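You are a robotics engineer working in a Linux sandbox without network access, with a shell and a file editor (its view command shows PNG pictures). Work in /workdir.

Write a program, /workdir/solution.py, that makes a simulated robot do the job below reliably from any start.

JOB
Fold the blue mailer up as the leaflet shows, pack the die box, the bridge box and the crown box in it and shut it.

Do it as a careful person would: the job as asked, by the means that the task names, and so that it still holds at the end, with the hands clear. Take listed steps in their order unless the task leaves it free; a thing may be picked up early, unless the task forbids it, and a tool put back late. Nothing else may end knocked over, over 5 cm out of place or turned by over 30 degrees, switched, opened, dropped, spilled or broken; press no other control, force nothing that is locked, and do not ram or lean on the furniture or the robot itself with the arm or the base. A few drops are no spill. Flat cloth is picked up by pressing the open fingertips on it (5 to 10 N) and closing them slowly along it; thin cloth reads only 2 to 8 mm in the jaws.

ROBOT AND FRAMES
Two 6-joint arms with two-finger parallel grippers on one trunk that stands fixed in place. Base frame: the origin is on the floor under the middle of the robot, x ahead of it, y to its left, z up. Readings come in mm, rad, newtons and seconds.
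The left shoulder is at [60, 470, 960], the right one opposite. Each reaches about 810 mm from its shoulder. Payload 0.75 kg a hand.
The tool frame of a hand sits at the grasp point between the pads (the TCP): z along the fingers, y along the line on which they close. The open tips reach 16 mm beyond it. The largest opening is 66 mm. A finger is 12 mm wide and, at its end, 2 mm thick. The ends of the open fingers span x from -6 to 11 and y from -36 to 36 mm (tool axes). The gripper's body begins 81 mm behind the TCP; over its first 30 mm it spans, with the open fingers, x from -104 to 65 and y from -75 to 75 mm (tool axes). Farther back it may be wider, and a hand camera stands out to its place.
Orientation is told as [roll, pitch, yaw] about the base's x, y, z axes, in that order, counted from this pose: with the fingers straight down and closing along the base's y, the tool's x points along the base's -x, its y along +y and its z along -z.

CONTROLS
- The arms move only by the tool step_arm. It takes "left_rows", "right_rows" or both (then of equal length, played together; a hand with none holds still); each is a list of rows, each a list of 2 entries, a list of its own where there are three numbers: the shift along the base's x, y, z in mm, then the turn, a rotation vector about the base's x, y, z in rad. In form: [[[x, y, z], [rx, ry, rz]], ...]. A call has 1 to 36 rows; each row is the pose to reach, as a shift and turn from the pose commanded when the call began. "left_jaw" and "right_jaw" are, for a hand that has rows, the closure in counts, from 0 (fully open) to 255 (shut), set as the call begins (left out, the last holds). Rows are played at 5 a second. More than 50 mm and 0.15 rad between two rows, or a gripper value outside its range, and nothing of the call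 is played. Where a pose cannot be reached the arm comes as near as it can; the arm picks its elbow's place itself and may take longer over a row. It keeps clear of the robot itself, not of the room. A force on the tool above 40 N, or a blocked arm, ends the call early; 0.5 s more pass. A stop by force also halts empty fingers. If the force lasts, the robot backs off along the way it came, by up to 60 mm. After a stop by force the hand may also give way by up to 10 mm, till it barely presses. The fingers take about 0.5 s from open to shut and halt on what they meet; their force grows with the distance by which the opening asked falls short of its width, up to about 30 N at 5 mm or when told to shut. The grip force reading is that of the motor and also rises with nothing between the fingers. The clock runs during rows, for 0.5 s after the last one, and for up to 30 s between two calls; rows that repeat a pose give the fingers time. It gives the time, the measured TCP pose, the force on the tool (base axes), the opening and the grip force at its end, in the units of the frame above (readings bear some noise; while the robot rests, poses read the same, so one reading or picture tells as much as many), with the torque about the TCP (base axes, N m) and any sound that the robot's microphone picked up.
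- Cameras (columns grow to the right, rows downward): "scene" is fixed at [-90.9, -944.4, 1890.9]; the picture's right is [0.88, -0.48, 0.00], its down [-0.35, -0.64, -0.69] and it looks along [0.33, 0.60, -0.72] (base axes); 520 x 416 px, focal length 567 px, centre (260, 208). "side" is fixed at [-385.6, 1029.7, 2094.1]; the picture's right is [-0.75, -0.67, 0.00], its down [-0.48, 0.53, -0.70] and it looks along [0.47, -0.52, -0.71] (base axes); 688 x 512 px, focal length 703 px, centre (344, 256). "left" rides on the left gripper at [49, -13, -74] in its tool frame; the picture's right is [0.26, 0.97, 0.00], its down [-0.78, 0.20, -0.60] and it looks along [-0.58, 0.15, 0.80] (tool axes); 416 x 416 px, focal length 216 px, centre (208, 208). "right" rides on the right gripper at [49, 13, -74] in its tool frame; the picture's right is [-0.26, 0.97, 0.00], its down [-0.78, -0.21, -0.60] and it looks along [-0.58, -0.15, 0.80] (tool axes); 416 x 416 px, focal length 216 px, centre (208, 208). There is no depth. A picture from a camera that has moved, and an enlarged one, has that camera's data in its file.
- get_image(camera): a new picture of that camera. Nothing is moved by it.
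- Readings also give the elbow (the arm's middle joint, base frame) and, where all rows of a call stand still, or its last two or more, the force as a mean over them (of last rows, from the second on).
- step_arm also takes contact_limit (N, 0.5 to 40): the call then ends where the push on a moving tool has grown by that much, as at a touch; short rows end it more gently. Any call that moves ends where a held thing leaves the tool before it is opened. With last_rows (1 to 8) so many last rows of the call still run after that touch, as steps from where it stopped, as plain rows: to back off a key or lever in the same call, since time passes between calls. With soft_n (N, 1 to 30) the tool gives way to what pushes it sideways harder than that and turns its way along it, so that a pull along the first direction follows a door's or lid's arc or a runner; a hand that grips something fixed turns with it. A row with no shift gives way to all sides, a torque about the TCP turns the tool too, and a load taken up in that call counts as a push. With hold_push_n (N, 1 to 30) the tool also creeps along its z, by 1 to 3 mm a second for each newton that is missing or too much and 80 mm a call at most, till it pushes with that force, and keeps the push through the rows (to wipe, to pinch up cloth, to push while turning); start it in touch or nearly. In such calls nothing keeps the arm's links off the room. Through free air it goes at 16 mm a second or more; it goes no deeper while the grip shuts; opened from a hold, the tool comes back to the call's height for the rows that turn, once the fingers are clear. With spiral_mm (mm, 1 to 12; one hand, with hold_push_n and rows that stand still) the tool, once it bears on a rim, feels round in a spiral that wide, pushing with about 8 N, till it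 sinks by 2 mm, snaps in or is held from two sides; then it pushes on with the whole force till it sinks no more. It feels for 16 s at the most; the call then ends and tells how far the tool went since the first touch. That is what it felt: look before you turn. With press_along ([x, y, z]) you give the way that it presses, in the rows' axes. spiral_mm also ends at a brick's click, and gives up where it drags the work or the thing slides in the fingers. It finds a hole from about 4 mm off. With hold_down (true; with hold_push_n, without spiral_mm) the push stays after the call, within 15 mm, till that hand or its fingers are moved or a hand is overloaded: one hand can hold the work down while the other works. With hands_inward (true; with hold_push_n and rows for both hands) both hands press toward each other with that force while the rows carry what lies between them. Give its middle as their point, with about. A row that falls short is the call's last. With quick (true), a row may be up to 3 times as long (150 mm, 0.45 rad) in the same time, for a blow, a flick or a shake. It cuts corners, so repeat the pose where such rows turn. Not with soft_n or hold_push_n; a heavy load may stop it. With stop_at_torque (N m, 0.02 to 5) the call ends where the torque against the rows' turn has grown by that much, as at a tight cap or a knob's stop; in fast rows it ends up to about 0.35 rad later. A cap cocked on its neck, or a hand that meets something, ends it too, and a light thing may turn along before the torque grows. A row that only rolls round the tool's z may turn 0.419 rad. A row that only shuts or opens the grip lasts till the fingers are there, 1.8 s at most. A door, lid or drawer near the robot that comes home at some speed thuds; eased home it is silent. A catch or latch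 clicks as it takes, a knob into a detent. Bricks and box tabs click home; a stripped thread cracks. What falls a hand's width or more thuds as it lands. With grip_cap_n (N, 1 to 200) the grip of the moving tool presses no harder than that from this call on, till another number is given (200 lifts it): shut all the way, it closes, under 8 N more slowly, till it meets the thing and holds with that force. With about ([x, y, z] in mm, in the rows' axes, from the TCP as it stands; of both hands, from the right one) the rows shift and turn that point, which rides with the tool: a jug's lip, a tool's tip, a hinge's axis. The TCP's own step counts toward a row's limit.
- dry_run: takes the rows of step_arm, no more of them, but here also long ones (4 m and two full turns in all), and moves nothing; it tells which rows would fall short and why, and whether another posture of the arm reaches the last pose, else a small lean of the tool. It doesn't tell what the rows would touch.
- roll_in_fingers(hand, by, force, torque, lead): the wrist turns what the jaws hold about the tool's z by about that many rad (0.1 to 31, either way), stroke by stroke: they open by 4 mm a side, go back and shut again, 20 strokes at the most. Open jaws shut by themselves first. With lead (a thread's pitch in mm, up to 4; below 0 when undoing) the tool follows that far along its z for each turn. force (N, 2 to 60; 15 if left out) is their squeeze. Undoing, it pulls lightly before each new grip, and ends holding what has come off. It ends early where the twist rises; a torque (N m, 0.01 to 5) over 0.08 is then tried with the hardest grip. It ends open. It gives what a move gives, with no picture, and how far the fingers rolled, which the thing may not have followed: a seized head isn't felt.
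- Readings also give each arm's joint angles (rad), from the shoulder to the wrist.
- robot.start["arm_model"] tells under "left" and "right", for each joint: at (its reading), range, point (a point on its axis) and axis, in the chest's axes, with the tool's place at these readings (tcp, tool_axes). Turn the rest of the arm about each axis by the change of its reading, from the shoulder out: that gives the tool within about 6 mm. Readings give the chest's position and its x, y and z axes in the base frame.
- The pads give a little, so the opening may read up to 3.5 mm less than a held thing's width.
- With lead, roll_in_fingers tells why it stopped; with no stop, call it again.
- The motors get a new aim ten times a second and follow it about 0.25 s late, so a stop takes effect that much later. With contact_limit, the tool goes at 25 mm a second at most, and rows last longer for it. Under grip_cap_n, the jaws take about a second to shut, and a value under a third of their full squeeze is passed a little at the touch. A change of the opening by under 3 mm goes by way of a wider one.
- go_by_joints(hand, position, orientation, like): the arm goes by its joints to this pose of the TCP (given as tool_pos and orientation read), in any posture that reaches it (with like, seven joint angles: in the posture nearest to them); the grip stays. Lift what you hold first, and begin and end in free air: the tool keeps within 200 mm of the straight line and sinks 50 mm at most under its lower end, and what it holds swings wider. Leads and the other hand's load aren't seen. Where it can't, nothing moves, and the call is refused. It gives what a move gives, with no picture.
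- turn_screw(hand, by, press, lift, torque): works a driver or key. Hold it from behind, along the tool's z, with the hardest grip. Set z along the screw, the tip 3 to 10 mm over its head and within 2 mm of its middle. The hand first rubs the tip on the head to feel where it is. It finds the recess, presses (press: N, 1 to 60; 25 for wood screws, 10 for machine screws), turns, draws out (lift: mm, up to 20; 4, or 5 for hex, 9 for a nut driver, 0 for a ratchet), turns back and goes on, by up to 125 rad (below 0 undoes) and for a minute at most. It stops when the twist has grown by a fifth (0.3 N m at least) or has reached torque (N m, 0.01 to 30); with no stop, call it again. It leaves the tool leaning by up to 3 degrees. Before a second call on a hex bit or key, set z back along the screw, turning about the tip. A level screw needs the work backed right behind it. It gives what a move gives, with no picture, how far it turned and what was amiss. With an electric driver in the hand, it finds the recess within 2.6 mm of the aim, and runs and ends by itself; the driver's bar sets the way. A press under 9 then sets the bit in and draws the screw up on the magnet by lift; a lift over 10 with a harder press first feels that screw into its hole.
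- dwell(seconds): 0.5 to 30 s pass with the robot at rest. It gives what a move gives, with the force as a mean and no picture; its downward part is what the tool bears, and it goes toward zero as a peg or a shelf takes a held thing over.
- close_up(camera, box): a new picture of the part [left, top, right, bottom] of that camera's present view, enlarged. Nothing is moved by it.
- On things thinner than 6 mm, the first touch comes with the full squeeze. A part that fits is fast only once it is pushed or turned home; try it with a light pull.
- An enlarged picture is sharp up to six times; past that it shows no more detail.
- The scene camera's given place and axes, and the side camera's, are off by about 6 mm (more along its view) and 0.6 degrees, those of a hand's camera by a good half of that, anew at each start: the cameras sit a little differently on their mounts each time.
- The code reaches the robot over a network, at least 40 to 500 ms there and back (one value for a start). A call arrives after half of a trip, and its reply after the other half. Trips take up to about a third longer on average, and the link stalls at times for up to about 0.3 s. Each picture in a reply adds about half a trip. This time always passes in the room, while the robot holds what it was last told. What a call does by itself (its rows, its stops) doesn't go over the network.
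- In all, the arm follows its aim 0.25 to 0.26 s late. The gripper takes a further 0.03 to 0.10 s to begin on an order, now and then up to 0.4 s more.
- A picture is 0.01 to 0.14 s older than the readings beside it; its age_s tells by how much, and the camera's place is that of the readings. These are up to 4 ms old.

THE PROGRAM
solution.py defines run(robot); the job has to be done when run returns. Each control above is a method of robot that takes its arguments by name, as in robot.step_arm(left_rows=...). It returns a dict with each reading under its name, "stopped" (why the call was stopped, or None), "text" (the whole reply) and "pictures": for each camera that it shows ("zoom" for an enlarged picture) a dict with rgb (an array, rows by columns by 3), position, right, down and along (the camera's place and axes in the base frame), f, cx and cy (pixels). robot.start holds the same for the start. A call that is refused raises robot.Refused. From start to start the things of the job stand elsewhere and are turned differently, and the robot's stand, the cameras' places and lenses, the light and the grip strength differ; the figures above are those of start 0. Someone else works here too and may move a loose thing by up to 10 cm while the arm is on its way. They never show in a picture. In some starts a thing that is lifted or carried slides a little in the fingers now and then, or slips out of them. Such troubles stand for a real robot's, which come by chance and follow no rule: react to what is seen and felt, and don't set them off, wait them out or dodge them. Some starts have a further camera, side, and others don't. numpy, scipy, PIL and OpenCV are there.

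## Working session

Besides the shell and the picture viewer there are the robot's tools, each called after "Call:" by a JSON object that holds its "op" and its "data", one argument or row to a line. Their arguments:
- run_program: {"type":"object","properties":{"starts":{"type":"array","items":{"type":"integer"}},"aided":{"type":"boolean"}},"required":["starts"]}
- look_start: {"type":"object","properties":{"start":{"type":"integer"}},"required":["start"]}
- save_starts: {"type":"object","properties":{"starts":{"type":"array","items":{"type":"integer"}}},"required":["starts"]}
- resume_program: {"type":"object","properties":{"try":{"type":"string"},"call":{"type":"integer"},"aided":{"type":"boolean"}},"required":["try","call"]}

Start 0 reads:
t: 0.0
left_tool_pos: [403.3, 330.6, 1029.0]
left_orientation: [0.007, 0.019, 0.0]
left_ft_force: [0.2, 0.1, -0.2]
left_ft_torque: [-0.05, -0.04, -0.02]
left_grip_width: 66.3
left_grasp_force: 0.1
left_joint angles: [0.386, 0.056, 0.0, 1.606, 0.0, 1.501, 0.384]
left_elbow: [128.7, 438.6, 1257.5]
right_tool_pos: [377.2, -641.3, 939.4]
right_orientation: [0.012, 0.025, -0.003]
right_ft_force: [-0.5, -0.2, -0.6]
right_ft_torque: [0.02, -0.02, 0.02]
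right_grip_width: 65.7
right_grasp_force: 0.0
right_joint angles: [-0.496, 0.096, 0.0, 1.862, -0.002, 1.211, -0.492]
right_elbow: [136.6, -509.6, 1252.3]
chest position: [0.1, 0.1, 960.0]
chest axes: [[1.0, 0.0004, 0.0], [-0.0004, 1.0, 0.0], [0.0, 0.0, 1.0]]
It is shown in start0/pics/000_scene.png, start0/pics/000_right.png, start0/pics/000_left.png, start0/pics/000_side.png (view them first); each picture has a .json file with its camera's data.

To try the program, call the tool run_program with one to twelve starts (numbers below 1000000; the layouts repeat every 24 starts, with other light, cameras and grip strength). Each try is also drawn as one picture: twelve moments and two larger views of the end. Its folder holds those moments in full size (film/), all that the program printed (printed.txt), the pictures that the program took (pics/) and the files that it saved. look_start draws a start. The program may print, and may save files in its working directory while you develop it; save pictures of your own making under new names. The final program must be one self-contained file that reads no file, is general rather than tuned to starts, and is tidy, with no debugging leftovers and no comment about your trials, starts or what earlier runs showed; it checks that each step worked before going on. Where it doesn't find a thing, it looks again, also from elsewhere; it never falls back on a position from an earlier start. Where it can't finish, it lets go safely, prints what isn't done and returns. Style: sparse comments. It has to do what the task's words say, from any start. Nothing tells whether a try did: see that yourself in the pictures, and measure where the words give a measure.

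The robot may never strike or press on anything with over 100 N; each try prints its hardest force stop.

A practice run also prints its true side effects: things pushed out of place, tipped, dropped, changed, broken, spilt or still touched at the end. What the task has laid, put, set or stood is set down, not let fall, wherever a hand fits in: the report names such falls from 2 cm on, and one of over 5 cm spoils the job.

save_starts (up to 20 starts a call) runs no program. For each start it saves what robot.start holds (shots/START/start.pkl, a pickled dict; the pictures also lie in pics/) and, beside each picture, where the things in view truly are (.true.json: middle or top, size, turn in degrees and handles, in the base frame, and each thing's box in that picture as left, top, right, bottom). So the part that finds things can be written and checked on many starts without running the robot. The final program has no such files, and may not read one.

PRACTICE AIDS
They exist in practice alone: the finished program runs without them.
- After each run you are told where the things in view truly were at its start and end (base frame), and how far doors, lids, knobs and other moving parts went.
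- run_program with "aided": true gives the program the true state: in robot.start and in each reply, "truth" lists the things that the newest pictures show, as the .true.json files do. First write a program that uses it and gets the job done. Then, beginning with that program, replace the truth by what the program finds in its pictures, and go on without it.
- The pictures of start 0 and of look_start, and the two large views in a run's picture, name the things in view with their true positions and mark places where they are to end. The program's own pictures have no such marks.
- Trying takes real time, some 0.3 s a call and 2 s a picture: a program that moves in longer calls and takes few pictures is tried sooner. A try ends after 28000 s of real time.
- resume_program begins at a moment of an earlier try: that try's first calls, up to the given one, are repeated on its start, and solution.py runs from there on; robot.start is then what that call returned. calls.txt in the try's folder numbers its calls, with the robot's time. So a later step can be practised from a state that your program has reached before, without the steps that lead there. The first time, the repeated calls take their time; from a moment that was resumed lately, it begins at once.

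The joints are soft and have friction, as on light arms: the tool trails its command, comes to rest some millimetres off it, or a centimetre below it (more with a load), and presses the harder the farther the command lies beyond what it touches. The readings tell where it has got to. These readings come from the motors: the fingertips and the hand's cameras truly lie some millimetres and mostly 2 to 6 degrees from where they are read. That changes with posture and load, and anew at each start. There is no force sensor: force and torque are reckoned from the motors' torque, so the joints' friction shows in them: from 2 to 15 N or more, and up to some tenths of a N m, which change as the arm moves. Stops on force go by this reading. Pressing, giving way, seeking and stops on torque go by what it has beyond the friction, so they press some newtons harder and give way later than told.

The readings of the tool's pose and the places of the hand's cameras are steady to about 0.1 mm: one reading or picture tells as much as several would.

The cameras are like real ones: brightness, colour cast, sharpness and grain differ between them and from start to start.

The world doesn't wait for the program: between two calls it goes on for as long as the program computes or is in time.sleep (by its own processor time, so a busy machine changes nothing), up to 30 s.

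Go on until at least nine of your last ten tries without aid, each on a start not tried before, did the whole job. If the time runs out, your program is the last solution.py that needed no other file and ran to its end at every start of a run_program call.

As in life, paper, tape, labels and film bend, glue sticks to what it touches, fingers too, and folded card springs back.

```bash
cd /workdir; ls -laR . | head -50; for f in start0/pics/*.json; do echo $f; cat $f; echo; done; nproc; free -g; python3 -V
```

```text
.:
total 16
drwxr-xr-x  4 agent agent 4096 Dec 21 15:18 .
drwxr-xr-x 22 root  root  4096 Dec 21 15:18 ..
drwxr-xr-x  2 agent agent 4096 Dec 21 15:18 pics
drwxr-xr-x  3 agent agent 4096 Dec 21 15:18 start0

./pics:
total 8
drwxr-xr-x 2 agent agent 4096 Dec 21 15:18 .
drwxr-xr-x 4 agent agent 4096 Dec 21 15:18 ..

./start0:
total 12
drwxr-xr-x 3 agent agent 4096 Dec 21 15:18 .
drwxr-xr-x 4 agent agent 4096 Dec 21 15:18 ..
drwxr-xr-x 2 agent agent 4096 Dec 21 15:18 pics

./start0/pics:
total 1128
drwxr-xr-x 2 agent agent   4096 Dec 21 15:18 .
drwxr-xr-x 3 agent agent   4096 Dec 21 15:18 ..
-rw-r--r-- 1 agent agent    195 Jan  1  1970 000_left.json
-rw-r--r-- 1 agent agent 214035 Jan  1  1970 000_left.png
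-rw-r--r-- 1 agent agent    197 Jan  1  1970 000_right.json
-rw-r--r-- 1 agent agent 172868 Jan  1  1970 000_right.png
-rw-r--r-- 1 agent agent    196 Jan  1  1970 000_scene.json
-rw-r--r-- 1 agent agent 286142 Jan  1  1970 000_scene.png
-rw-r--r-- 1 agent agent    198 Jan  1  1970 000_side.json
-rw-r--r-- 1 agent agent 446541 Jan  1  1970 000_side.png
start0/pics/000_left.json
{"position": [356.0, 317.2, 1103.4], "right": [-0.2563, 0.9665, 0.0129], "down": [0.7871, 0.2009, 0.5831], "along": [0.561, 0.1597, -0.8123], "f": 216.4, "cx": 208.0, "cy": 208.0, "age_s": 0.128}
start0/pics/000_right.json
{"position": [330.8, -629.1, 1014.7], "right": [0.2584, 0.966, 0.0063], "down": [0.7899, -0.2151, 0.5743], "along": [0.5562, -0.1434, -0.8186], "f": 216.4, "cx": 208.0, "cy": 208.0, "age_s": 0.112}
start0/pics/000_scene.json
{"position": [-90.9, -944.4, 1890.9], "right": [0.8783, -0.4782, 0.0], "down": [-0.3467, -0.6367, -0.6888], "along": [0.3293, 0.6049, -0.725], "f": 566.8, "cx": 260.0, "cy": 208.0, "age_s": 0.106}
start0/pics/000_side.json
{"position": [-385.6, 1029.7, 2094.1], "right": [-0.7461, -0.6659, 0.0], "down": [-0.4753, 0.5325, -0.7004], "along": [0.4664, -0.5226, -0.7137], "f": 703.4, "cx": 344.0, "cy": 256.0, "age_s": 0.12}
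2
               total        used        free      shared  buff/cache   available
Mem:               3           0           3           0           0           3
Swap:              0           0           0
Python 3.13.15
```

View /workdir/start0/pics/000_scene.png

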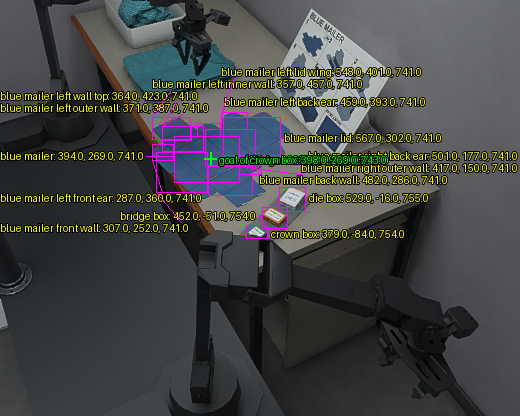

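View /workdir/start0/pics/000_side.png

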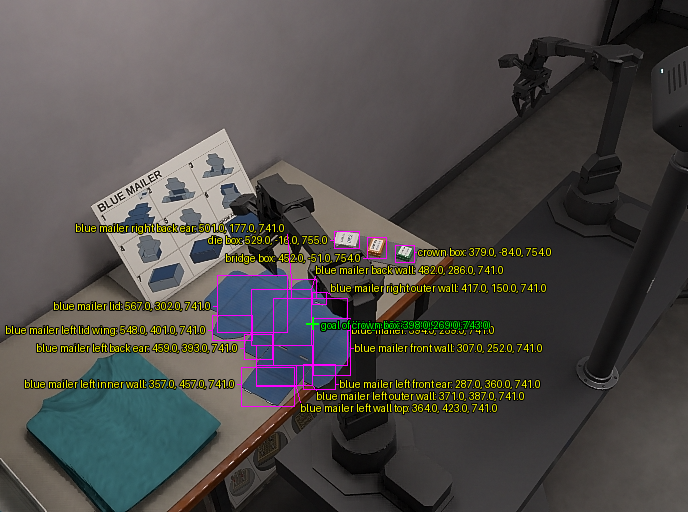

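View /workdir/start0/pics/000_left.png

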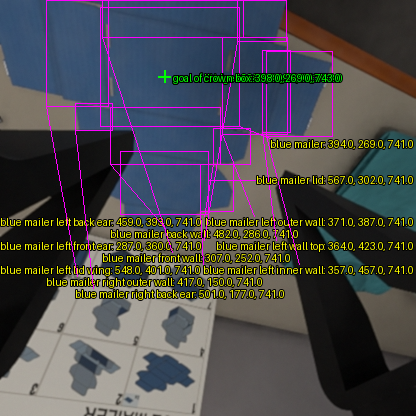

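View /workdir/start0/pics/000_right.png

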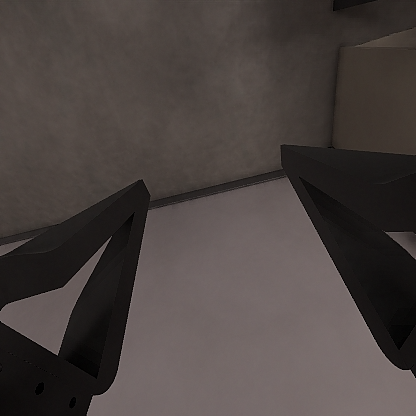

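Call:
{"op": "save_starts", "data": {
  "starts": [0,1,2,3,4,5,6,7,8,9,10,11,12,13,14,15,16,17,18,19]
}}

```text
shots/0: start.pkl, pics/000_scene.true.json, pics/000_right.true.json, pics/000_left.true.json, pics/000_side.true.json
shots/1: start.pkl, pics/000_scene.true.json, pics/000_right.true.json, pics/000_left.true.json, pics/000_side.true.json
shots/2: start.pkl, pics/000_scene.true.json, pics/000_right.true.json, pics/000_left.true.json, pics/000_side.true.json
shots/3: start.pkl, pics/000_scene.true.json, pics/000_right.true.json, pics/000_left.true.json, pics/000_side.true.json
shots/4: start.pkl, pics/000_scene.true.json, pics/000_right.true.json, pics/000_left.true.json, pics/000_side.true.json
shots/5: start.pkl, pics/000_scene.true.json, pics/000_right.true.json, pics/000_left.true.json, pics/000_side.true.json
shots/6: start.pkl, pics/000_scene.true.json, pics/000_right.true.json, pics/000_left.true.json, pics/000_side.true.json
shots/7: start.pkl, pics/000_scene.true.json, pics/000_right.true.json, pics/000_left.true.json, pics/000_side.true.json
shots/8: start.pkl, pics/000_scene.true.json, pics/000_right.true.json, pics/000_left.true.json, pics/000_side.true.json
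shots/9: start.pkl, pics/000_scene.true.json, pics/000_right.true.json, pics/000_left.true.json, pics/000_side.true.json
shots/10: start.pkl, pics/000_scene.true.json, pics/000_right.true.json, pics/000_left.true.json, pics/000_side.true.json
shots/11: start.pkl, pics/000_scene.true.json, pics/000_right.true.json, pics/000_left.true.json, pics/000_side.true.json
shots/12: start.pkl, pics/000_scene.true.json, pics/000_right.true.json, pics/000_left.true.json, pics/000_side.true.json
shots/13: start.pkl, pics/000_scene.true.json, pics/000_right.true.json, pics/000_left.true.json, pics/000_side.true.json
shots/14: start.pkl, pics/000_scene.true.json, pics/000_right.true.json, pics/000_left.true.json, pics/000_side.true.json
shots/15: start.pkl, pics/000_scene.true.json, pics/000_right.true.json, pics/000_left.true.json, pics/000_side.true.json
shots/16: start.pkl, pics/000_scene.true.json, pics/000_right.true.json, pics/000_left.true.json, pics/000_side.true.json
shots/17: start.pkl, pics/000_scene.true.json, pics/000_right.true.json, pics/000_left.true.json, pics/000_side.true.json
shots/18: start.pkl, pics/000_scene.true.json, pics/000_right.true.json, pics/000_left.true.json, pics/000_side.true.json
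shots/19: start.pkl, pics/000_scene.true.json, pics/000_right.true.json, pics/000_left.true.json, pics/000_side.true.json
```

Call:
{"op": "save_starts", "data": {
  "starts": [20,21,22,23]
}}

```text
shots/20: start.pkl, pics/000_scene.true.json, pics/000_right.true.json, pics/000_left.true.json, pics/000_side.true.json
shots/21: start.pkl, pics/000_scene.true.json, pics/000_right.true.json, pics/000_left.true.json, pics/000_side.true.json
shots/22: start.pkl, pics/000_scene.true.json, pics/000_right.true.json, pics/000_left.true.json, pics/000_side.true.json
shots/23: start.pkl, pics/000_scene.true.json, pics/000_right.true.json, pics/000_left.true.json, pics/000_side.true.json
```

```bash
cd /workdir; python3 -c "
import pickle,json
d=pickle.load(open('shots/0/start.pkl','rb'))
for k,v in d.items():
    if k=='pictures':
        for c,p in v.items(): print(c,{a:(b.shape if a=='rgb' else b) for a,b in p.items()})
    else: print(k,':',v)
print(open('shots/0/pics/000_side.true.json').read())
"; pip list 2>/dev/null
```

```text
stopped : None
text : t: 0.0
left_tool_pos: [403.3, 330.6, 1029.0]
left_orientation: [0.007, 0.019, 0.0]
left_ft_force: [0.2, 0.1, -0.2]
left_ft_torque: [-0.05, -0.04, -0.02]
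left_grip_width: 66.3
left_grasp_force: 0.1
left_joint angles: [0.386, 0.056, 0.0, 1.606, 0.0, 1.501, 0.384]
left_elbow: [128.7, 438.6, 1257.5]
right_tool_pos: [377.2, -641.3, 939.4]
right_orientation: [0.012, 0.025, -0.003]
right_ft_force: [-0.5, -0.2, -0.6]
right_ft_torque: [0.02, -0.02, 0.02]
right_grip_width: 65.7
right_grasp_force: 0.0
right_joint angles: [-0.496, 0.096, 0.0, 1.862, -0.002, 1.211, -0.492]
right_elbow: [136.6, -509.6, 1252.3]
chest position: [0.1, 0.1, 960.0]
chest axes: [[1.0, 0.0004, 0.0], [-0.0004, 1.0, 0.0], [0.0, 0.0, 1.0]]
t : 0.0
left_tool_pos : [403.3, 330.6, 1029.0]
left_orientation : [0.007, 0.019, 0.0]
left_ft_force : [0.2, 0.1, -0.2]
left_ft_torque : [-0.05, -0.04, -0.02]
left_grip_width : 66.3
left_grasp_force : 0.1
left_joint angles : [0.386, 0.056, 0.0, 1.606, 0.0, 1.501, 0.384]
left_elbow : [128.7, 438.6, 1257.5]
right_tool_pos : [377.2, -641.3, 939.4]
right_orientation : [0.012, 0.025, -0.003]
right_ft_force : [-0.5, -0.2, -0.6]
right_ft_torque : [0.02, -0.02, 0.02]
right_grip_width : 65.7
right_grasp_force : 0.0
right_joint angles : [-0.496, 0.096, 0.0, 1.862, -0.002, 1.211, -0.492]
right_elbow : [136.6, -509.6, 1252.3]
chest position : [0.1, 0.1, 960.0]
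chest axes : [[1.0, 0.0004, 0.0], [-0.0004, 1.0, 0.0], [0.0, 0.0, 1.0]]
scene {'position': array([ -90.9, -944.4, 1890.9]), 'right': array([ 0.8783, -0.4782,  0.    ]), 'down': array([-0.3467, -0.6367, -0.6888]), 'along': array([ 0.3293,  0.6049, -0.725 ]), 'f': 566.8, 'cx': 260.0, 'cy': 208.0, 'age_s': 0.106, 'rgb': (416, 520, 3)}
right {'position': array([ 330.8, -629.1, 1014.7]), 'right': array([0.2584, 0.966 , 0.0063]), 'down': array([ 0.7899, -0.2151,  0.5743]), 'along': array([ 0.5562, -0.1434, -0.8186]), 'f': 216.4, 'cx': 208.0, 'cy': 208.0, 'age_s': 0.112, 'rgb': (416, 416, 3)}
left {'position': array([ 356. ,  317.2, 1103.4]), 'right': array([-0.2563,  0.9665,  0.0129]), 'down': array([0.7871, 0.2009, 0.5831]), 'along': array([ 0.561 ,  0.1597, -0.8123]), 'f': 216.4, 'cx': 208.0, 'cy': 208.0, 'age_s': 0.128, 'rgb': (416, 416, 3)}
side {'position': array([-385.6, 1029.7, 2094.1]), 'right': array([-0.7461, -0.6659,  0.    ]), 'down': array([-0.4753,  0.5325, -0.7004]), 'along': array([ 0.4664, -0.5226, -0.7137]), 'f': 703.4, 'cx': 344.0, 'cy': 256.0, 'age_s': 0.12, 'rgb': (512, 688, 3)}
arm_model : {'left': {'at': [0.38572, 0.05568, 0.0, 1.60623, 0.00052, 1.50098, 0.38432], 'range': [[-3.05433, 3.05433], [-1.81514, 1.22173], [0.0, 0.0], [0.03491, 3.10669], [-3.05433, 3.05433], [-1.8326, 2.19911], [-3.05433, 3.05433]], 'point': [[60.0, 470.0, -48.0], [60.0, 470.0, 0.0], [60.0, 470.0, 0.0], [130.5, 441.4, 296.2], [315.1, 366.4, 278.0], [407.3, 328.9, 268.9], [405.3, 329.7, 164.2]], 'axis': [[0.0, 0.0, -1.0], [0.3763, 0.9265, 0.0], [0.0, 0.0, 0.0], [0.3763, 0.9265, 0.0], [-0.9227, 0.3747, 0.0909], [0.3762, 0.9265, -0.0004], [0.0199, -0.0076, 0.9998]], 'slides': [False, False, False, False, False, False, False], 'tcp': [403.4, 330.5, 69.2], 'tool_axes': [[-0.9998, 0.0005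, 0.0191], [0.0006, 1.0, 0.0076], [-0.0191, 0.0076, -0.9998]]}, 'right': {'at': [-0.49585, 0.09669, 0.0, 1.86279, -0.00105, 1.21073, -0.49236], 'range': [[-3.05433, 3.05433], [-1.81514, 1.22173], [0.0, 0.0], [0.03491, 3.10669], [-3.05433, 3.05433], [-1.8326, 2.19911], [-3.05433, 3.05433]], 'point': [[60.0, -470.0, -48.1], [60.0, -470.0, 0.0], [60.0, -470.0, 0.0], [137.6, -512.0, 292.9], [300.4, -600.0, 217.1], [381.8, -644.1, 179.2], [379.1, -642.7, 74.5]], 'axis': [[0.0, 0.0, 1.0], [0.4758, 0.8795, 0.0], [0.0, 0.0, 0.0], [0.4758, 0.8795, 0.0], [0.8139, -0.4403, -0.379], [0.4755, 0.8797, -0.0009], [-0.0257, 0.0128, -0.9996]], 'slides': [False, False, False, False, False, False, False], 'tcp': [376.7, -641.5, -20.5], 'tool_axes': [[-0.9997, 0.0037, 0.0249], [0.0041, 0.9999, 0.0127], [-0.0249, 0.0128, -0.9996]]}}
{"time_s": 0.0, "things": [{"name": "blue mailer", "centre": [394.0, 269.0, 741.0], "size": [176.0, 113.0, 3.0], "yaw": -79.0, "tilt": 0, "foot_top_z": [740.0, 743.0], "box": [273, 298, 347, 365]}, {"name": "die box", "centre": [529.0, -16.0, 755.0], "size": [50.0, 62.0, 20.0], "yaw": -60.0, "tilt": 0, "foot_top_z": [745.0, 765.0], "box": [334, 231, 359, 248]}, {"name": "blue mailer inside", "top": [398.0, 269.0, 743.0], "size": [132.0, 86.0], "yaw": -79.0}, {"name": "bridge box", "centre": [452.0, -51.0, 754.0], "size": [56.0, 38.0, 18.0], "yaw": -66.0, "tilt": 0, "foot_top_z": [745.0, 763.0], "box": [367, 237, 386, 258]}, {"name": "crown box", "centre": [379.0, -84.0, 754.0], "size": [40.0, 40.0, 18.0], "yaw": -72.0, "tilt": 0, "foot_top_z": [745.0, 763.0], "box": [395, 245, 414, 262]}, {"name": "blue mailer left outer wall", "centre": [371.0, 387.0, 741.0], "moves": "turns", "axis": [0.98, 0.19, 0.0], "pivot": [377.0, 355.0, 741.0], "now": -0.0, "shut_open": [90.0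, 0.0], "box": [256, 345, 312, 385]}, {"name": "blue mailer left back ear", "centre": [459.0, 393.0, 741.0], "handles": [[452.0, 412.0, 741.0]], "moves": "turns", "axis": [0.98, 0.19, 0.0], "pivot": [466.0, 369.0, 741.0], "now": 0.0, "shut_open": [90.0, 0.0], "box": [244, 334, 272, 359]}, {"name": "blue mailer back wall", "centre": [482.0, 286.0, 741.0], "moves": "turns", "axis": [0.19, -0.98, 0.0], "pivot": [449.0, 279.0, 741.0], "now": -0.0, "shut_open": [90.0, 0.0], "box": [251, 289, 311, 345]}, {"name": "blue mailer left wall top", "centre": [364.0, 423.0, 741.0], "moves": "turns", "axis": [0.98, 0.19, 0.0], "pivot": [365.0, 419.0, 741.0], "now": 0.0, "shut_open": [90.0, 0.0], "box": [256, 365, 296, 386]}, {"name": "blue mailer left front ear", "centre": [287.0, 360.0, 741.0], "handles": [[287.0, 380.0, 741.0]], "moves": "turns", "axis": [0.98, 0.19, 0.0], "pivot": [290.0, 335.0, 741.0], "now": -0.0, "shut_open": [90.0, 0.0], "box": [303, 364, 335, 389]}, {"name": "blue mailer front wall", "centre": [307.0, 252.0, 741.0], "moves": "turns", "axis": [-0.19, 0.98, 0.0], "pivot": [339.0, 258.0, 741.0], "now": 0.0, "shut_open": [90.0, 0.0], "box": [313, 318, 350, 375]}, {"name": "blue mailer left inner wall", "centre": [357.0, 457.0, 741.0], "handles": [[353.0, 481.0, 741.0]], "moves": "turns", "axis": [0.98, 0.19, 0.0], "pivot": [364.0, 426.0, 741.0], "now": 0.0, "shut_open": [90.0, 0.0], "box": [241, 367, 294, 406]}, {"name": "blue mailer left lid wing", "centre": [548.0, 401.0, 741.0], "handles": [[555.0, 427.0, 741.0]], "moves": "turns", "axis": [0.98, 0.19, 0.0], "pivot": [551.0, 377.0, 741.0], "now": 0.0, "shut_open": [90.0, 0.0], "box": [212, 315, 252, 340]}, {"name": "blue mailer lid", "centre": [567.0, 302.0, 741.0], "moves": "turns", "axis": [0.19, -0.98, 0.0],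 "pivot": [513.0, 292.0, 741.0], "now": -0.0, "shut_open": [90.0, 0.0], "box": [217, 275, 287, 332]}, {"name": "blue mailer right outer wall", "centre": [417.0, 150.0, 741.0], "moves": "turns", "axis": [-0.98, -0.19, 0.0], "pivot": [411.0, 182.0, 741.0], "now": -0.0, "shut_open": [90.0, 0.0], "box": [312, 292, 326, 304]}, {"name": "blue mailer right back ear", "centre": [501.0, 177.0, 741.0], "handles": [[501.0, 158.0, 741.0]], "moves": "turns", "axis": [-0.98, -0.19, 0.0], "pivot": [498.0, 202.0, 741.0], "now": 0.0, "shut_open": [90.0, 0.0], "box": [291, 279, 316, 298]}]}
```

```bash
cd /workdir; python3 -c "
import pickle,json
from PIL import Image
import numpy as np
ims=[]
for s in range(24):
    d=pickle.load(open(f'shots/{s}/start.pkl','rb'))
    th={}
    for c in ['scene','side','left','right']:
        for t in json.load(open(f'shots/{s}/pics/000_{c}.true.json'))['things']: th[t['name']]=t
    print(s,[ (n[:5],th[n]['centre'],th[n]['yaw']) for n in ['blue mailer','die box','bridge box','crown box'] if n in th], th['blue mailer']['size'],d['left_tool_pos'],d['right_tool_pos'],d['chest position'])
    ims.append(d['pictures']['scene']['rgb'])
print(set(th))
ims=[np.array(Image.fromarray(i).resize((390,312))) for i in ims]
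Image.fromarray(np.vstack([np.hstack(ims[i*4:i*4+4]) for i in range(3)])).save('pics/m1.png')
"
```

```text
0 [('blue ', [394.0, 269.0, 741.0], -79.0), ('die b', [529.0, -16.0, 755.0], -60.0), ('bridg', [452.0, -51.0, 754.0], -66.0), ('crown', [379.0, -84.0, 754.0], -72.0)] [176.0, 113.0, 3.0] [403.3, 330.6, 1029.0] [377.2, -641.3, 939.4] [0.1, 0.1, 960.0]
1 [('blue ', [328.0, 133.0, 741.0], -82.0), ('die b', [509.0, -193.0, 755.0], 163.0), ('bridg', [542.0, -114.0, 754.0], 157.0), ('crown', [573.0, -40.0, 754.0], 151.0)] [176.0, 113.0, 3.0] [386.5, 157.2, 979.1] [332.2, -119.5, 989.1] [-0.1, 0.0, 959.9]
2 [('blue ', [359.0, 93.0, 741.0], -118.0), ('die b', [530.0, -238.0, 755.0], -118.0), ('bridg', [460.0, -191.0, 754.0], -124.0), ('crown', [393.0, -147.0, 754.0], -130.0)] [176.0, 113.0, 3.0] [338.5, 102.0, 982.2] [321.4, -147.5, 1038.2] [0.0, 0.0, 959.9]
3 [('blue ', [399.0, 325.0, 741.0], -66.0), ('die b', [606.0, -81.0, 755.0], -102.0), ('bridg', [525.0, -55.0, 754.0], -108.0), ('crown', [449.0, -31.0, 754.0], -114.0)] [176.0, 113.0, 3.0] [389.8, 288.8, 992.5] [285.9, -32.5, 1052.0] [0.1, 0.1, 959.9]
4 [('blue ', [378.0, 133.0, 741.0], -71.0), ('die b', [531.0, -130.0, 755.0], -53.0), ('bridg', [458.0, -174.0, 754.0], -59.0), ('crown', [390.0, -216.0, 754.0], -65.0)] [176.0, 113.0, 3.0] [319.3, 153.4, 1041.8] [358.8, -212.9, 991.2] [-0.1, -0.0, 959.9]
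5 [('blue ', [389.0, 149.0, 741.0], -81.0), ('die b', [626.0, -119.0, 755.0], -50.0), ('bridg', [556.0, -167.0, 754.0], -56.0), ('crown', [490.0, -212.0, 754.0], -62.0)] [176.0, 113.0, 3.0] [369.5, 194.1, 969.1] [327.4, -131.8, 1029.6] [-0.0, -0.1, 960.0]
6 [('blue ', [414.0, 211.0, 741.0], -67.0), ('die b', [568.0, -33.0, 755.0], 41.0), ('bridg', [616.0, -103.0, 754.0], 34.0), ('crown', [661.0, -169.0, 754.0], 28.0)] [176.0, 113.0, 3.0] [358.4, 216.0, 1048.6] [349.3, -686.9, 978.8] [-0.1, 0.0, 959.9]
7 [('blue ', [403.0, 244.0, 741.0], -104.0), ('die b', [592.0, -89.0, 755.0], -93.0), ('bridg', [508.0, -76.0, 754.0], -99.0), ('crown', [429.0, -64.0, 754.0], -105.0)] [176.0, 113.0, 3.0] [394.0, 211.9, 1018.5] [339.8, -90.0, 968.0] [-0.0, -0.1, 960.1]
8 [('blue ', [359.0, 112.0, 741.0], -79.0), ('die b', [586.0, -234.0, 755.0], -56.0), ('bridg', [511.0, -273.0, 754.0], -63.0), ('crown', [440.0, -310.0, 754.0], -69.0)] [176.0, 113.0, 3.0] [337.3, 105.6, 1009.0] [329.3, -257.9, 1043.7] [-0.2, -0.2, 960.0]
9 [('blue ', [364.0, 79.0, 741.0], -64.0), ('die b', [528.0, -155.0, 755.0], -58.0), ('bridg', [452.0, -193.0, 754.0], -64.0), ('crown', [380.0, -228.0, 754.0], -70.0)] [176.0, 113.0, 3.0] [341.4, 90.7, 992.7] [319.1, -152.1, 1037.1] [0.0, -0.0, 959.8]
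10 [('blue ', [367.0, 187.0, 741.0], -85.0), ('die b', [488.0, -231.0, 755.0], 112.0), ('bridg', [570.0, -207.0, 754.0], 106.0), ('crown', [647.0, -185.0, 754.0], 100.0)] [176.0, 113.0, 3.0] [332.8, 119.4, 989.6] [371.5, -189.5, 1005.9] [-0.2, 0.1, 959.9]
11 [('blue ', [357.0, 98.0, 741.0], -108.0), ('die b', [601.0, -196.0, 755.0], -76.0), ('bridg', [516.0, -207.0, 754.0], -83.0), ('crown', [437.0, -217.0, 754.0], -89.0)] [176.0, 113.0, 3.0] [331.2, 124.5, 1037.0] [293.5, -748.2, 1056.8] [0.1, 0.1, 959.8]
12 [('blue ', [376.0, 167.0, 741.0], -129.0), ('die b', [616.0, -217.0, 755.0], -98.0), ('bridg', [534.0, -197.0, 754.0], -104.0), ('crown', [456.0, -178.0, 754.0], -110.0)] [176.0, 113.0, 3.0] [276.4, 87.3, 1054.3] [365.5, -202.2, 1024.3] [0.0, -0.0, 959.8]
13 [('blue ', [358.0, 154.0, 741.0], -71.0), ('die b', [534.0, -37.0, 755.0], 20.0), ('bridg', [555.0, -119.0, 754.0], 14.0), ('crown', [574.0, -197.0, 754.0], 8.0)] [176.0, 113.0, 3.0] [331.9, 121.6, 1044.3] [337.2, -103.3, 1009.2] [0.1, -0.0, 960.1]
14 [('blue ', [378.0, 189.0, 741.0], -99.0), ('die b', [393.0, -116.0, 755.0], 88.0), ('bridg', [478.0, -128.0, 754.0], 81.0), ('crown', [557.0, -139.0, 754.0], 75.0)] [176.0, 113.0, 3.0] [320.4, 151.6, 1047.6] [333.3, -114.9, 1001.6] [-0.0, -0.2, 959.9]
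15 [('blue ', [378.0, 190.0, 741.0], -88.0), ('die b', [286.0, -123.0, 755.0], 85.0), ('bridg', [370.0, -139.0, 754.0], 79.0), ('crown', [448.0, -154.0, 754.0], 73.0)] [176.0, 113.0, 3.0] [354.6, 222.1, 1064.9] [337.5, -100.7, 1031.8] [-0.1, 0.0, 959.9]
16 [('blue ', [342.0, 73.0, 741.0], -102.0), ('die b', [645.0, -190.0, 755.0], -90.0), ('bridg', [560.0, -182.0, 754.0], -96.0), ('crown', [480.0, -174.0, 754.0], -102.0)] [176.0, 113.0, 3.0] [341.3, 89.2, 1001.3] [406.2, -275.9, 988.9] [0.1, 0.0, 960.0]
17 [('blue ', [410.0, 302.0, 741.0], -111.0), ('die b', [439.0, -157.0, 755.0], 96.0), ('bridg', [524.0, -156.0, 754.0], 90.0), ('crown', [604.0, -155.0, 754.0], 84.0)] [176.0, 113.0, 3.0] [420.5, 270.6, 1001.4] [344.5, -70.6, 1007.4] [-0.0, -0.0, 960.1]
18 [('blue ', [397.0, 198.0, 741.0], -68.0), ('die b', [341.0, -181.0, 755.0], 91.0), ('bridg', [426.0, -188.0, 754.0], 84.0), ('crown', [506.0, -196.0, 754.0], 78.0)] [176.0, 113.0, 3.0] [326.6, 135.3, 1025.1] [336.0, -106.2, 1017.3] [0.0, 0.1, 960.0]
19 [('blue ', [337.0, 310.0, 741.0], -66.0), ('die b', [512.0, -88.0, 755.0], -116.0), ('bridg', [440.0, -42.0, 754.0], -123.0), ('crown', [373.0, 1.0, 754.0], -129.0)] [176.0, 113.0, 3.0] [355.6, 367.8, 995.3] [286.5, 2.7, 942.7] [0.0, -0.0, 960.0]
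20 [('blue ', [372.0, 223.0, 741.0], -63.0), ('die b', [488.0, -110.0, 755.0], -63.0), ('bridg', [408.0, -140.0, 754.0], -69.0), ('crown', [334.0, -169.0, 754.0], -75.0)] [176.0, 113.0, 3.0] [358.7, 215.3, 1047.3] [281.4, -62.9, 1044.2] [-0.0, 0.1, 959.9]
21 [('blue ', [340.0, 311.0, 741.0], -115.0), ('die b', [536.0, -99.0, 755.0], -171.0), ('bridg', [532.0, -14.0, 754.0], -178.0), ('crown', [528.0, 66.0, 754.0], 176.0)] [176.0, 113.0, 3.0] [348.0, 329.1, 1010.0] [349.7, -38.9, 1004.8] [-0.0, 0.2, 960.1]
22 [('blue ', [374.0, 163.0, 741.0], -80.0), ('die b', [587.0, -188.0, 755.0], -87.0), ('bridg', [502.0, -183.0, 754.0], -94.0), ('crown', [422.0, -178.0, 754.0], -100.0)] [176.0, 113.0, 3.0] [332.3, 122.9, 1048.7] [314.7, -161.1, 1061.7] [0.0, 0.1, 960.1]
23 [('blue ', [340.0, 135.0, 741.0], -71.0), ('die b', [330.0, -138.0, 755.0], 87.0), ('bridg', [413.0, -152.0, 754.0], 80.0), ('crown', [492.0, -165.0, 754.0], 74.0)] [176.0, 113.0, 3.0] [331.5, 123.5, 1044.0] [361.1, -210.2, 1015.7] [-0.1, -0.1, 960.0]
{'blue mailer right front ear', 'crown box', 'blue mailer left outer wall', 'blue mailer right back ear', 'blue mailer front wall', 'blue mailer', 'blue mailer right inner wall', 'blue mailer right wall top', 'die box', 'blue mailer left back ear', 'blue mailer right outer wall', 'dispatch board', 'blue mailer back wall', 'blue mailer left front ear', 'bridge box', 'blue mailer inside'}
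```

View /workdir/pics/m1.png

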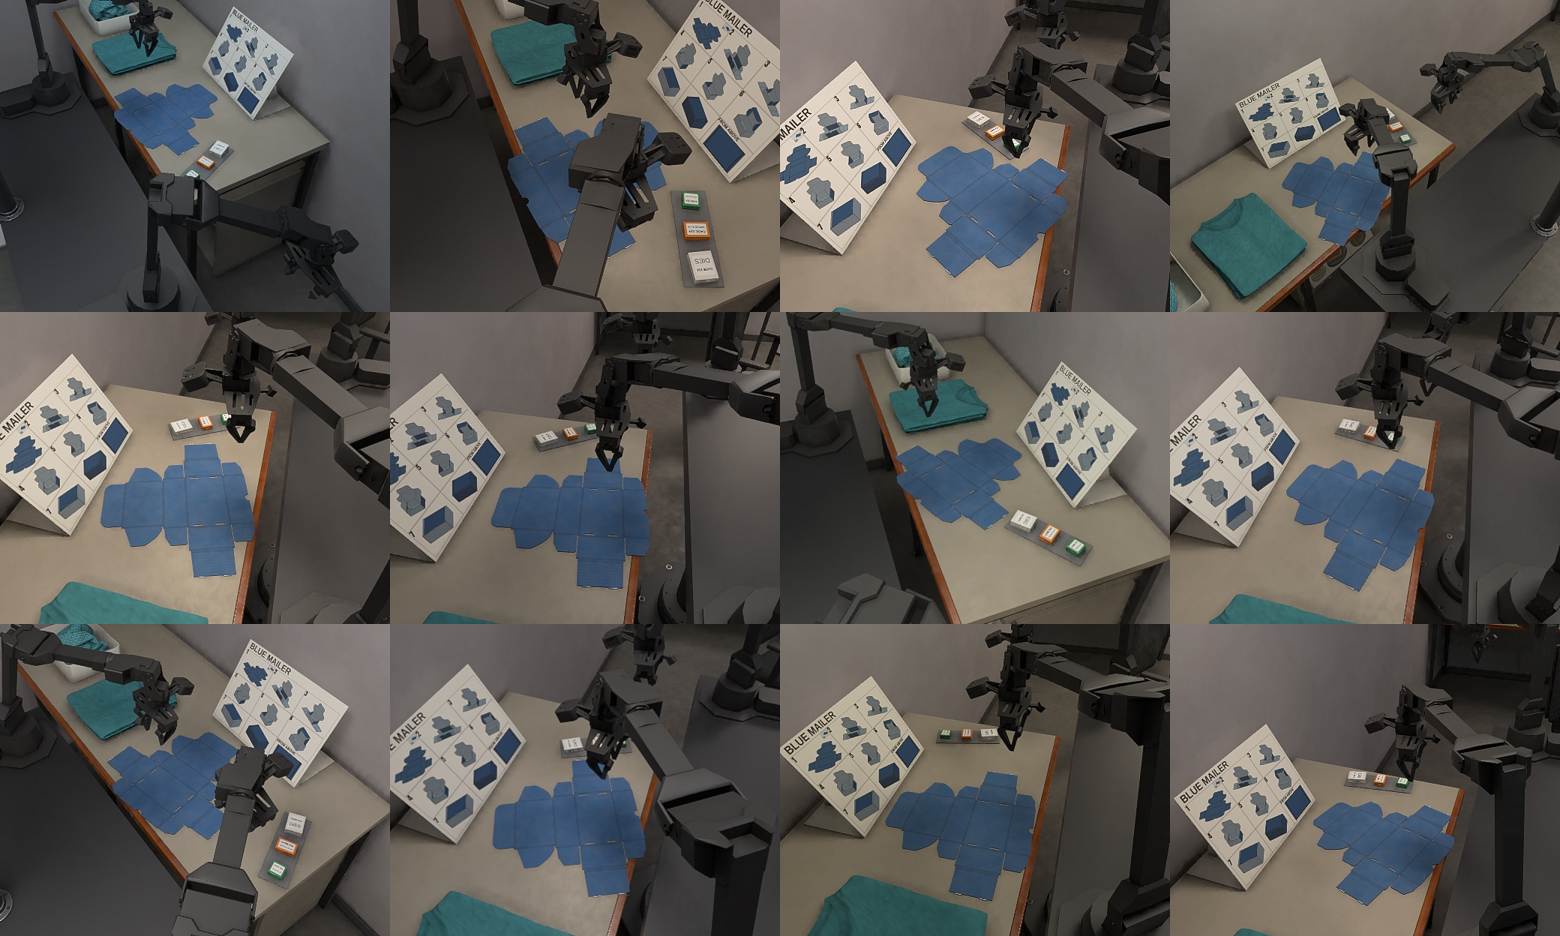

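```bash
cd /workdir; cat > solution.py <<'E'
import numpy as np
from PIL import Image
def run(robot):
    def sv(r,n):
        for k,p in r['pictures'].items():
            Image.fromarray(p['rgb']).save(f'{n}_{k}.png'); print(n,k,p['rgb'].shape,p['f'],p['cx'],p['cy'])
    print([m for m in dir(robot) if not m.startswith('__')])
    r=robot.close_up(camera='scene',box=[240,15,480,210]); sv(r,'a'); print(r['text'])
    r=robot.close_up(camera='scene',box=[320,20,400,100]); sv(r,'b')
    r=robot.close_up(camera='side',box=[0,0,344,256]); sv(r,'c')
    r=robot.get_image(camera='side'); sv(r,'d')
    print(r['text'], r.keys())
    print(r.get('truth'))
E
python3 -c "
import pickle,json
from PIL import Image
import numpy as np
ims=[]
for s in range(12):
    d=pickle.load(open(f'shots/{s}/start.pkl','rb'))
    ims.append(d['pictures']['side']['rgb']); print(s,d['pictures']['side']['position'],d['pictures']['scene']['position'],d['pictures']['scene']['f'],ims[-1].shape)
ims=[np.array(Image.fromarray(i).resize((390,290))) for i in ims]
Image.fromarray(np.vstack([np.hstack(ims[i*4:i*4+4]) for i in range(3)])).save('pics/m1.png')
"
```

```text
0 [-385.6 1029.7 2094.1] [ -90.9 -944.4 1890.9] 566.8 (512, 688, 3)
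1 [ -43.9 -844.4 2175.3] [ 154.6 -419.9 1589.7] 545.3 (512, 688, 3)
2 [ 762.7 -519.7 1464.7] [ 266.6  661.5 1465. ] 460.5 (512, 688, 3)
3 [-145.8 -366.  1800.4] [-325.9  986.1 2111. ] 571.5 (512, 688, 3)
4 [-130.2 -776.2 2156.7] [ 274.6  664.1 1485.5] 435.9 (512, 688, 3)
5 [ 286.3 -612.9 1416.8] [ 314.4  760.2 1416.8] 441.9 (512, 688, 3)
6 [ 169.7  693.6 1529.5] [ 133.  -769.5 1688.4] 571.5 (512, 688, 3)
7 [ -13.1 -527.1 1732.4] [ 319.1  758.4 1488.8] 425.4 (512, 688, 3)
8 [ 303.8  660.1 1448.3] [ -69.7 -616.5 1831.2] 571.5 (512, 688, 3)
9 [ 759.  -408.9 1519.7] [ 233.   565.9 1519.6] 426.1 (512, 688, 3)
10 [ 590.7 -605.7 1413.6] [ 212.   756.7 1413.8] 419.0 (512, 688, 3)
11 [  578.9 -1057.6  1547. ] [ 130.9 1005.2 1594.9] 569.2 (512, 688, 3)
```

View /workdir/pics/m1.png

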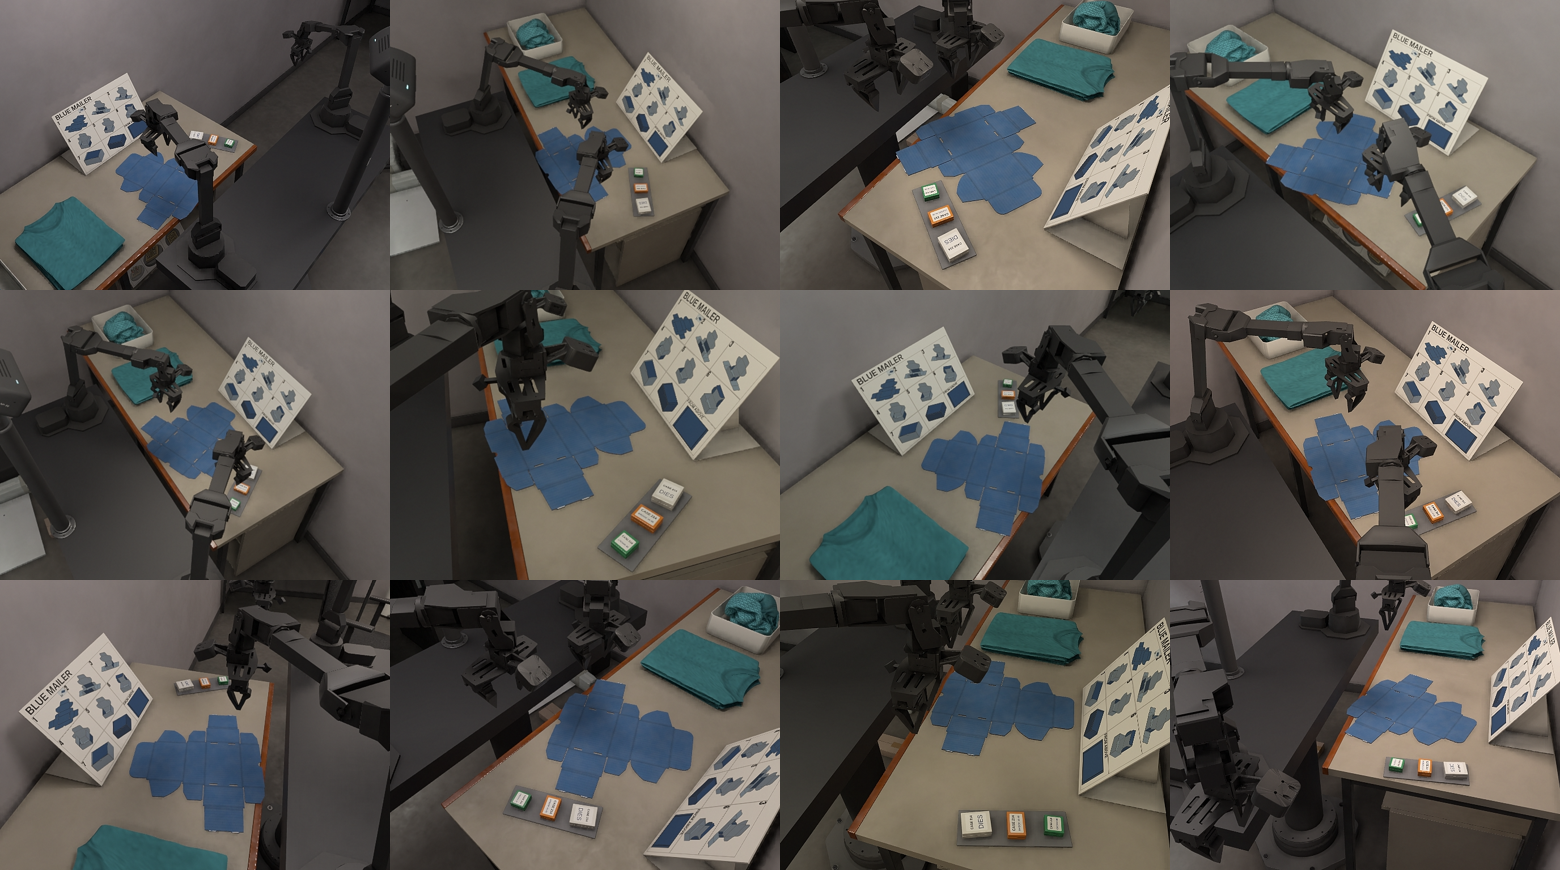

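```bash
cd /workdir; cat > solution.py <<'E'
import numpy as np
from PIL import Image
def run(robot):
    def sv(r,n):
        for k,p in r['pictures'].items():
            Image.fromarray(p['rgb']).save(f'{n}_{k}.png'); print(n,k,p['rgb'].shape,p['f'],p['cx'],p['cy'])
    print([m for m in dir(robot) if not m.startswith('__')])
    for i,b in enumerate([[30,85,290,365],[30,180,160,290],[110,100,240,220],[90,220,220,350],[150,170,280,290],[220,225,480,450],[220,265,350,400],[340,225,475,340],[340,330,475,450],[295,160,415,210]]):
        r=robot.close_up(camera='side',box=b); sv(r,f'c{i}')
    print(r['text'], r.keys())
    r=robot.get_image(camera='side'); sv(r,'d')
    print(r['text'], r.keys())
    for t in r.get('truth'): print(t)
E
```

```text
(no output)
```

Call:
{"op": "run_program", "data": {
  "starts": [8],
  "aided": true
}}

```text
start 8: the program ran to its end; ended at 4 s after 11 calls; force stops 0; side effects: none; picture: runs/003_start8/film.png
truly, at the start (base frame, mm): blue mailer middle [359.0, 112.0, 741.0], turned -79.0 degrees; die box middle [586.0, -234.0, 755.0], turned -56.0 degrees; blue mailer inside top [362.0, 113.0, 743.0], turned -79.0 degrees; bridge box middle [511.0, -273.0, 754.0], turned -63.0 degrees; crown box middle [440.0, -310.0, 754.0], turned -69.0 degrees; blue mailer front wall middle [272.0, 95.0, 741.0], turned to 0.0 degrees (shut 90.0, open 0.0); blue mailer back wall middle [446.0, 129.0, 741.0], turned to -0.0 degrees (shut 90.0, open 0.0); blue mailer right outer wall middle [382.0, -7.0, 741.0], turned to -0.0 degrees (shut 90.0, open 0.0); blue mailer left outer wall middle [335.0, 231.0, 741.0], turned to -0.0 degrees (shut 90.0, open 0.0); blue mailer right front ear middle [294.0, -13.0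, 741.0], turned to -0.0 degrees (shut 90.0, open 0.0); blue mailer left front ear middle [251.0, 203.0, 741.0], turned to -0.0 degrees (shut 90.0, open 0.0); blue mailer right back ear middle [466.0, 21.0, 741.0], turned to 0.0 degrees (shut 90.0, open 0.0); blue mailer right wall top middle [389.0, -42.0, 741.0], turned to 0.0 degrees (shut 90.0, open 0.0); blue mailer left back ear middle [423.0, 237.0, 741.0], turned to 0.0 degrees (shut 90.0, open 0.0); blue mailer left wall top middle [328.0, 266.0, 741.0], turned to 0.0 degrees (shut 90.0, open 0.0); blue mailer right inner wall middle [396.0, -76.0, 741.0], turned to 0.0 degrees (shut 90.0, open 0.0)
truly, at the end (base frame, mm): blue mailer middle [359.0, 112.0, 741.0], turned -79.0 degrees; die box middle [586.0, -234.0, 755.0], turned -56.0 degrees; blue mailer inside top [362.0, 113.0, 743.0], turned -79.0 degrees; bridge box middle [511.0, -273.0, 754.0], turned -63.0 degrees; crown box middle [440.0, -310.0, 754.0], turned -69.0 degrees; blue mailer front wall middle [272.0, 95.0, 741.0], turned to 0.0 degrees (shut 90.0, open 0.0); blue mailer back wall middle [446.0, 129.0, 741.0], turned to -0.0 degrees (shut 90.0, open 0.0); blue mailer right outer wall middle [382.0, -7.0, 741.0], turned to -0.0 degrees (shut 90.0, open 0.0); blue mailer right front ear middle [294.0, -13.0, 741.0], turned to -0.0 degrees (shut 90.0, open 0.0); blue mailer left outer wall middle [335.0, 231.0, 741.0], turned to -0.0 degrees (shut 90.0, open 0.0); blue mailer left front ear middle [251.0, 203.0, 741.0], turned to -0.0 degrees (shut 90.0, open 0.0); blue mailer right back ear middle [466.0, 21.0, 741.0], turned to 0.0 degrees (shut 90.0, open 0.0); blue mailer right wall top middle [389.0, -42.0, 741.0], turned to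 0.0 degrees (shut 90.0, open 0.0); blue mailer left back ear middle [423.0, 237.0, 741.0], turned to 0.0 degrees (shut 90.0, open 0.0); blue mailer left wall top middle [328.0, 266.0, 741.0], turned to 0.0 degrees (shut 90.0, open 0.0); blue mailer right inner wall middle [396.0, -76.0, 741.0], turned to 0.0 degrees (shut 90.0, open 0.0)
truly, parts that move: blue mailer front wall turns from 90 (shut) to 0 (open) degrees: 0 at the start, 0 to 0 on the way, 0 at the end; blue mailer back wall turns from 90 (shut) to 0 (open) degrees: -0 at the start, -0 to -0 on the way, -0 at the end; blue mailer right outer wall turns from 90 (shut) to 0 (open) degrees: -0 at the start, -0 to -0 on the way, -0 at the end; blue mailer left outer wall turns from 90 (shut) to 0 (open) degrees: -0 at the start, -0 to -0 on the way, -0 at the end; blue mailer right front ear turns from 90 (shut) to 0 (open) degrees: -0 at the start, -0 to -0 on the way, -0 at the end; blue mailer left front ear turns from 90 (shut) to 0 (open) degrees: -0 at the start, -0 to -0 on the way, -0 at the end; blue mailer right back ear turns from 90 (shut) to 0 (open) degrees: 0 at the start, 0 to 0 on the way, 0 at the end; blue mailer right wall top turns from 90 (shut) to 0 (open) degrees: 0 at the start, 0 to 0 on the way, 0 at the end
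, 'centre': [511.0, -273.0, 754.0], 'size': [56.0, 38.0, 18.0], 'yaw': -63.0, 'tilt': 0, 'foot_top_z': [745.0, 763.0]}
{'name': 'crown box', 'centre': [440.0, -310.0, 754.0], 'size': [40.0, 40.0, 18.0], 'yaw': -69.0, 'tilt': 0, 'foot_top_z': [745.0, 763.0]}
{'name': 'blue mailer front wall', 'centre': [272.0, 95.0, 741.0], 'moves': 'turns', 'axis': [-0.19, 0.98, 0.0], 'pivot': [303.0, 101.0, 741.0], 'now': 0.0, 'shut_open': [90.0, 0.0]}
{'name': 'blue mailer back wall', 'centre': [446.0, 129.0, 741.0], 'moves': 'turns', 'axis': [0.19, -0.98, 0.0], 'pivot': [414.0, 123.0, 741.0], 'now': -0.0, 'shut_open': [90.0, 0.0]}
{'name': 'blue mailer right outer wall', 'centre': [382.0, -7.0, 741.0], 'moves': 'turns', 'axis': [-0.98, -0.19, 0.0], 'pivot': [376.0, 25.0, 741.0], 'now': -0.0, 'shut_open': [90.0, 0.0]}
{'name': 'blue mailer right front ear', 'centre': [294.0, -13.0, 741.0], 'handles': [[301.0, -31.0, 741.0]], 'moves': 'turns', 'axis': [-0.98, -0.19, 0.0], 'pivot': [287.0, 11.0, 741.0], 'now': -0.0, 'shut_open': [90.0, 0.0]}
{'name': 'blue mailer left outer wall', 'centre': [335.0, 231.0, 741.0], 'moves': 'turns', 'axis': [0.98, 0.19, 0.0], 'pivot': [342.0, 199.0, 741.0], 'now': -0.0, 'shut_open': [90.0, 0.0]}
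{'name': 'blue mailer left front ear', 'centre': [251.0, 203.0, 741.0], 'handles': [[251.0, 223.0, 741.0]], 'moves': 'turns', 'axis': [0.98, 0.19, 0.0], 'pivot': [254.0, 178.0, 741.0], 'now': -0.0, 'shut_open': [90.0, 0.0]}
{'name': 'blue mailer right back ear', 'centre': [466.0, 21.0, 741.0], 'handles': [[466.0, 1.0, 741.0]], 'moves': 'turns', 'axis': [-0.98, -0.19, 0.0], 'pivot': [463.0, 46.0, 741.0], 'now': 0.0, 'shut_open': [90.0, 0.0]}
{'name': 'blue mailer right wall top', 'centre': [389.0, -42.0, 741.0], 'moves': 'turns', 'axis': [-0.98, -0.19, 0.0], 'pivot': [388.0, -38.0, 741.0], 'now': 0.0, 'shut_open': [90.0, 0.0]}
{'name': 'blue mailer left back ear', 'centre': [423.0, 237.0, 741.0], 'handles': [[416.0, 255.0, 741.0]], 'moves': 'turns', 'axis': [0.98, 0.19, 0.0], 'pivot': [430.0, 213.0, 741.0], 'now': 0.0, 'shut_open': [90.0, 0.0]}
{'name': 'blue mailer left wall top', 'centre': [328.0, 266.0, 741.0], 'moves': 'turns', 'axis': [0.98, 0.19, 0.0], 'pivot': [329.0, 263.0, 741.0], 'now': 0.0, 'shut_open': [90.0, 0.0]}
{'name': 'blue mailer right inner wall', 'centre': [396.0, -76.0, 741.0], 'handles': [[400.0, -100.0, 741.0]], 'moves': 'turns', 'axis': [-0.98, -0.19, 0.0], 'pivot': [389.0, -45.0, 741.0], 'now': 0.0, 'shut_open': [90.0, 0.0]}
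```

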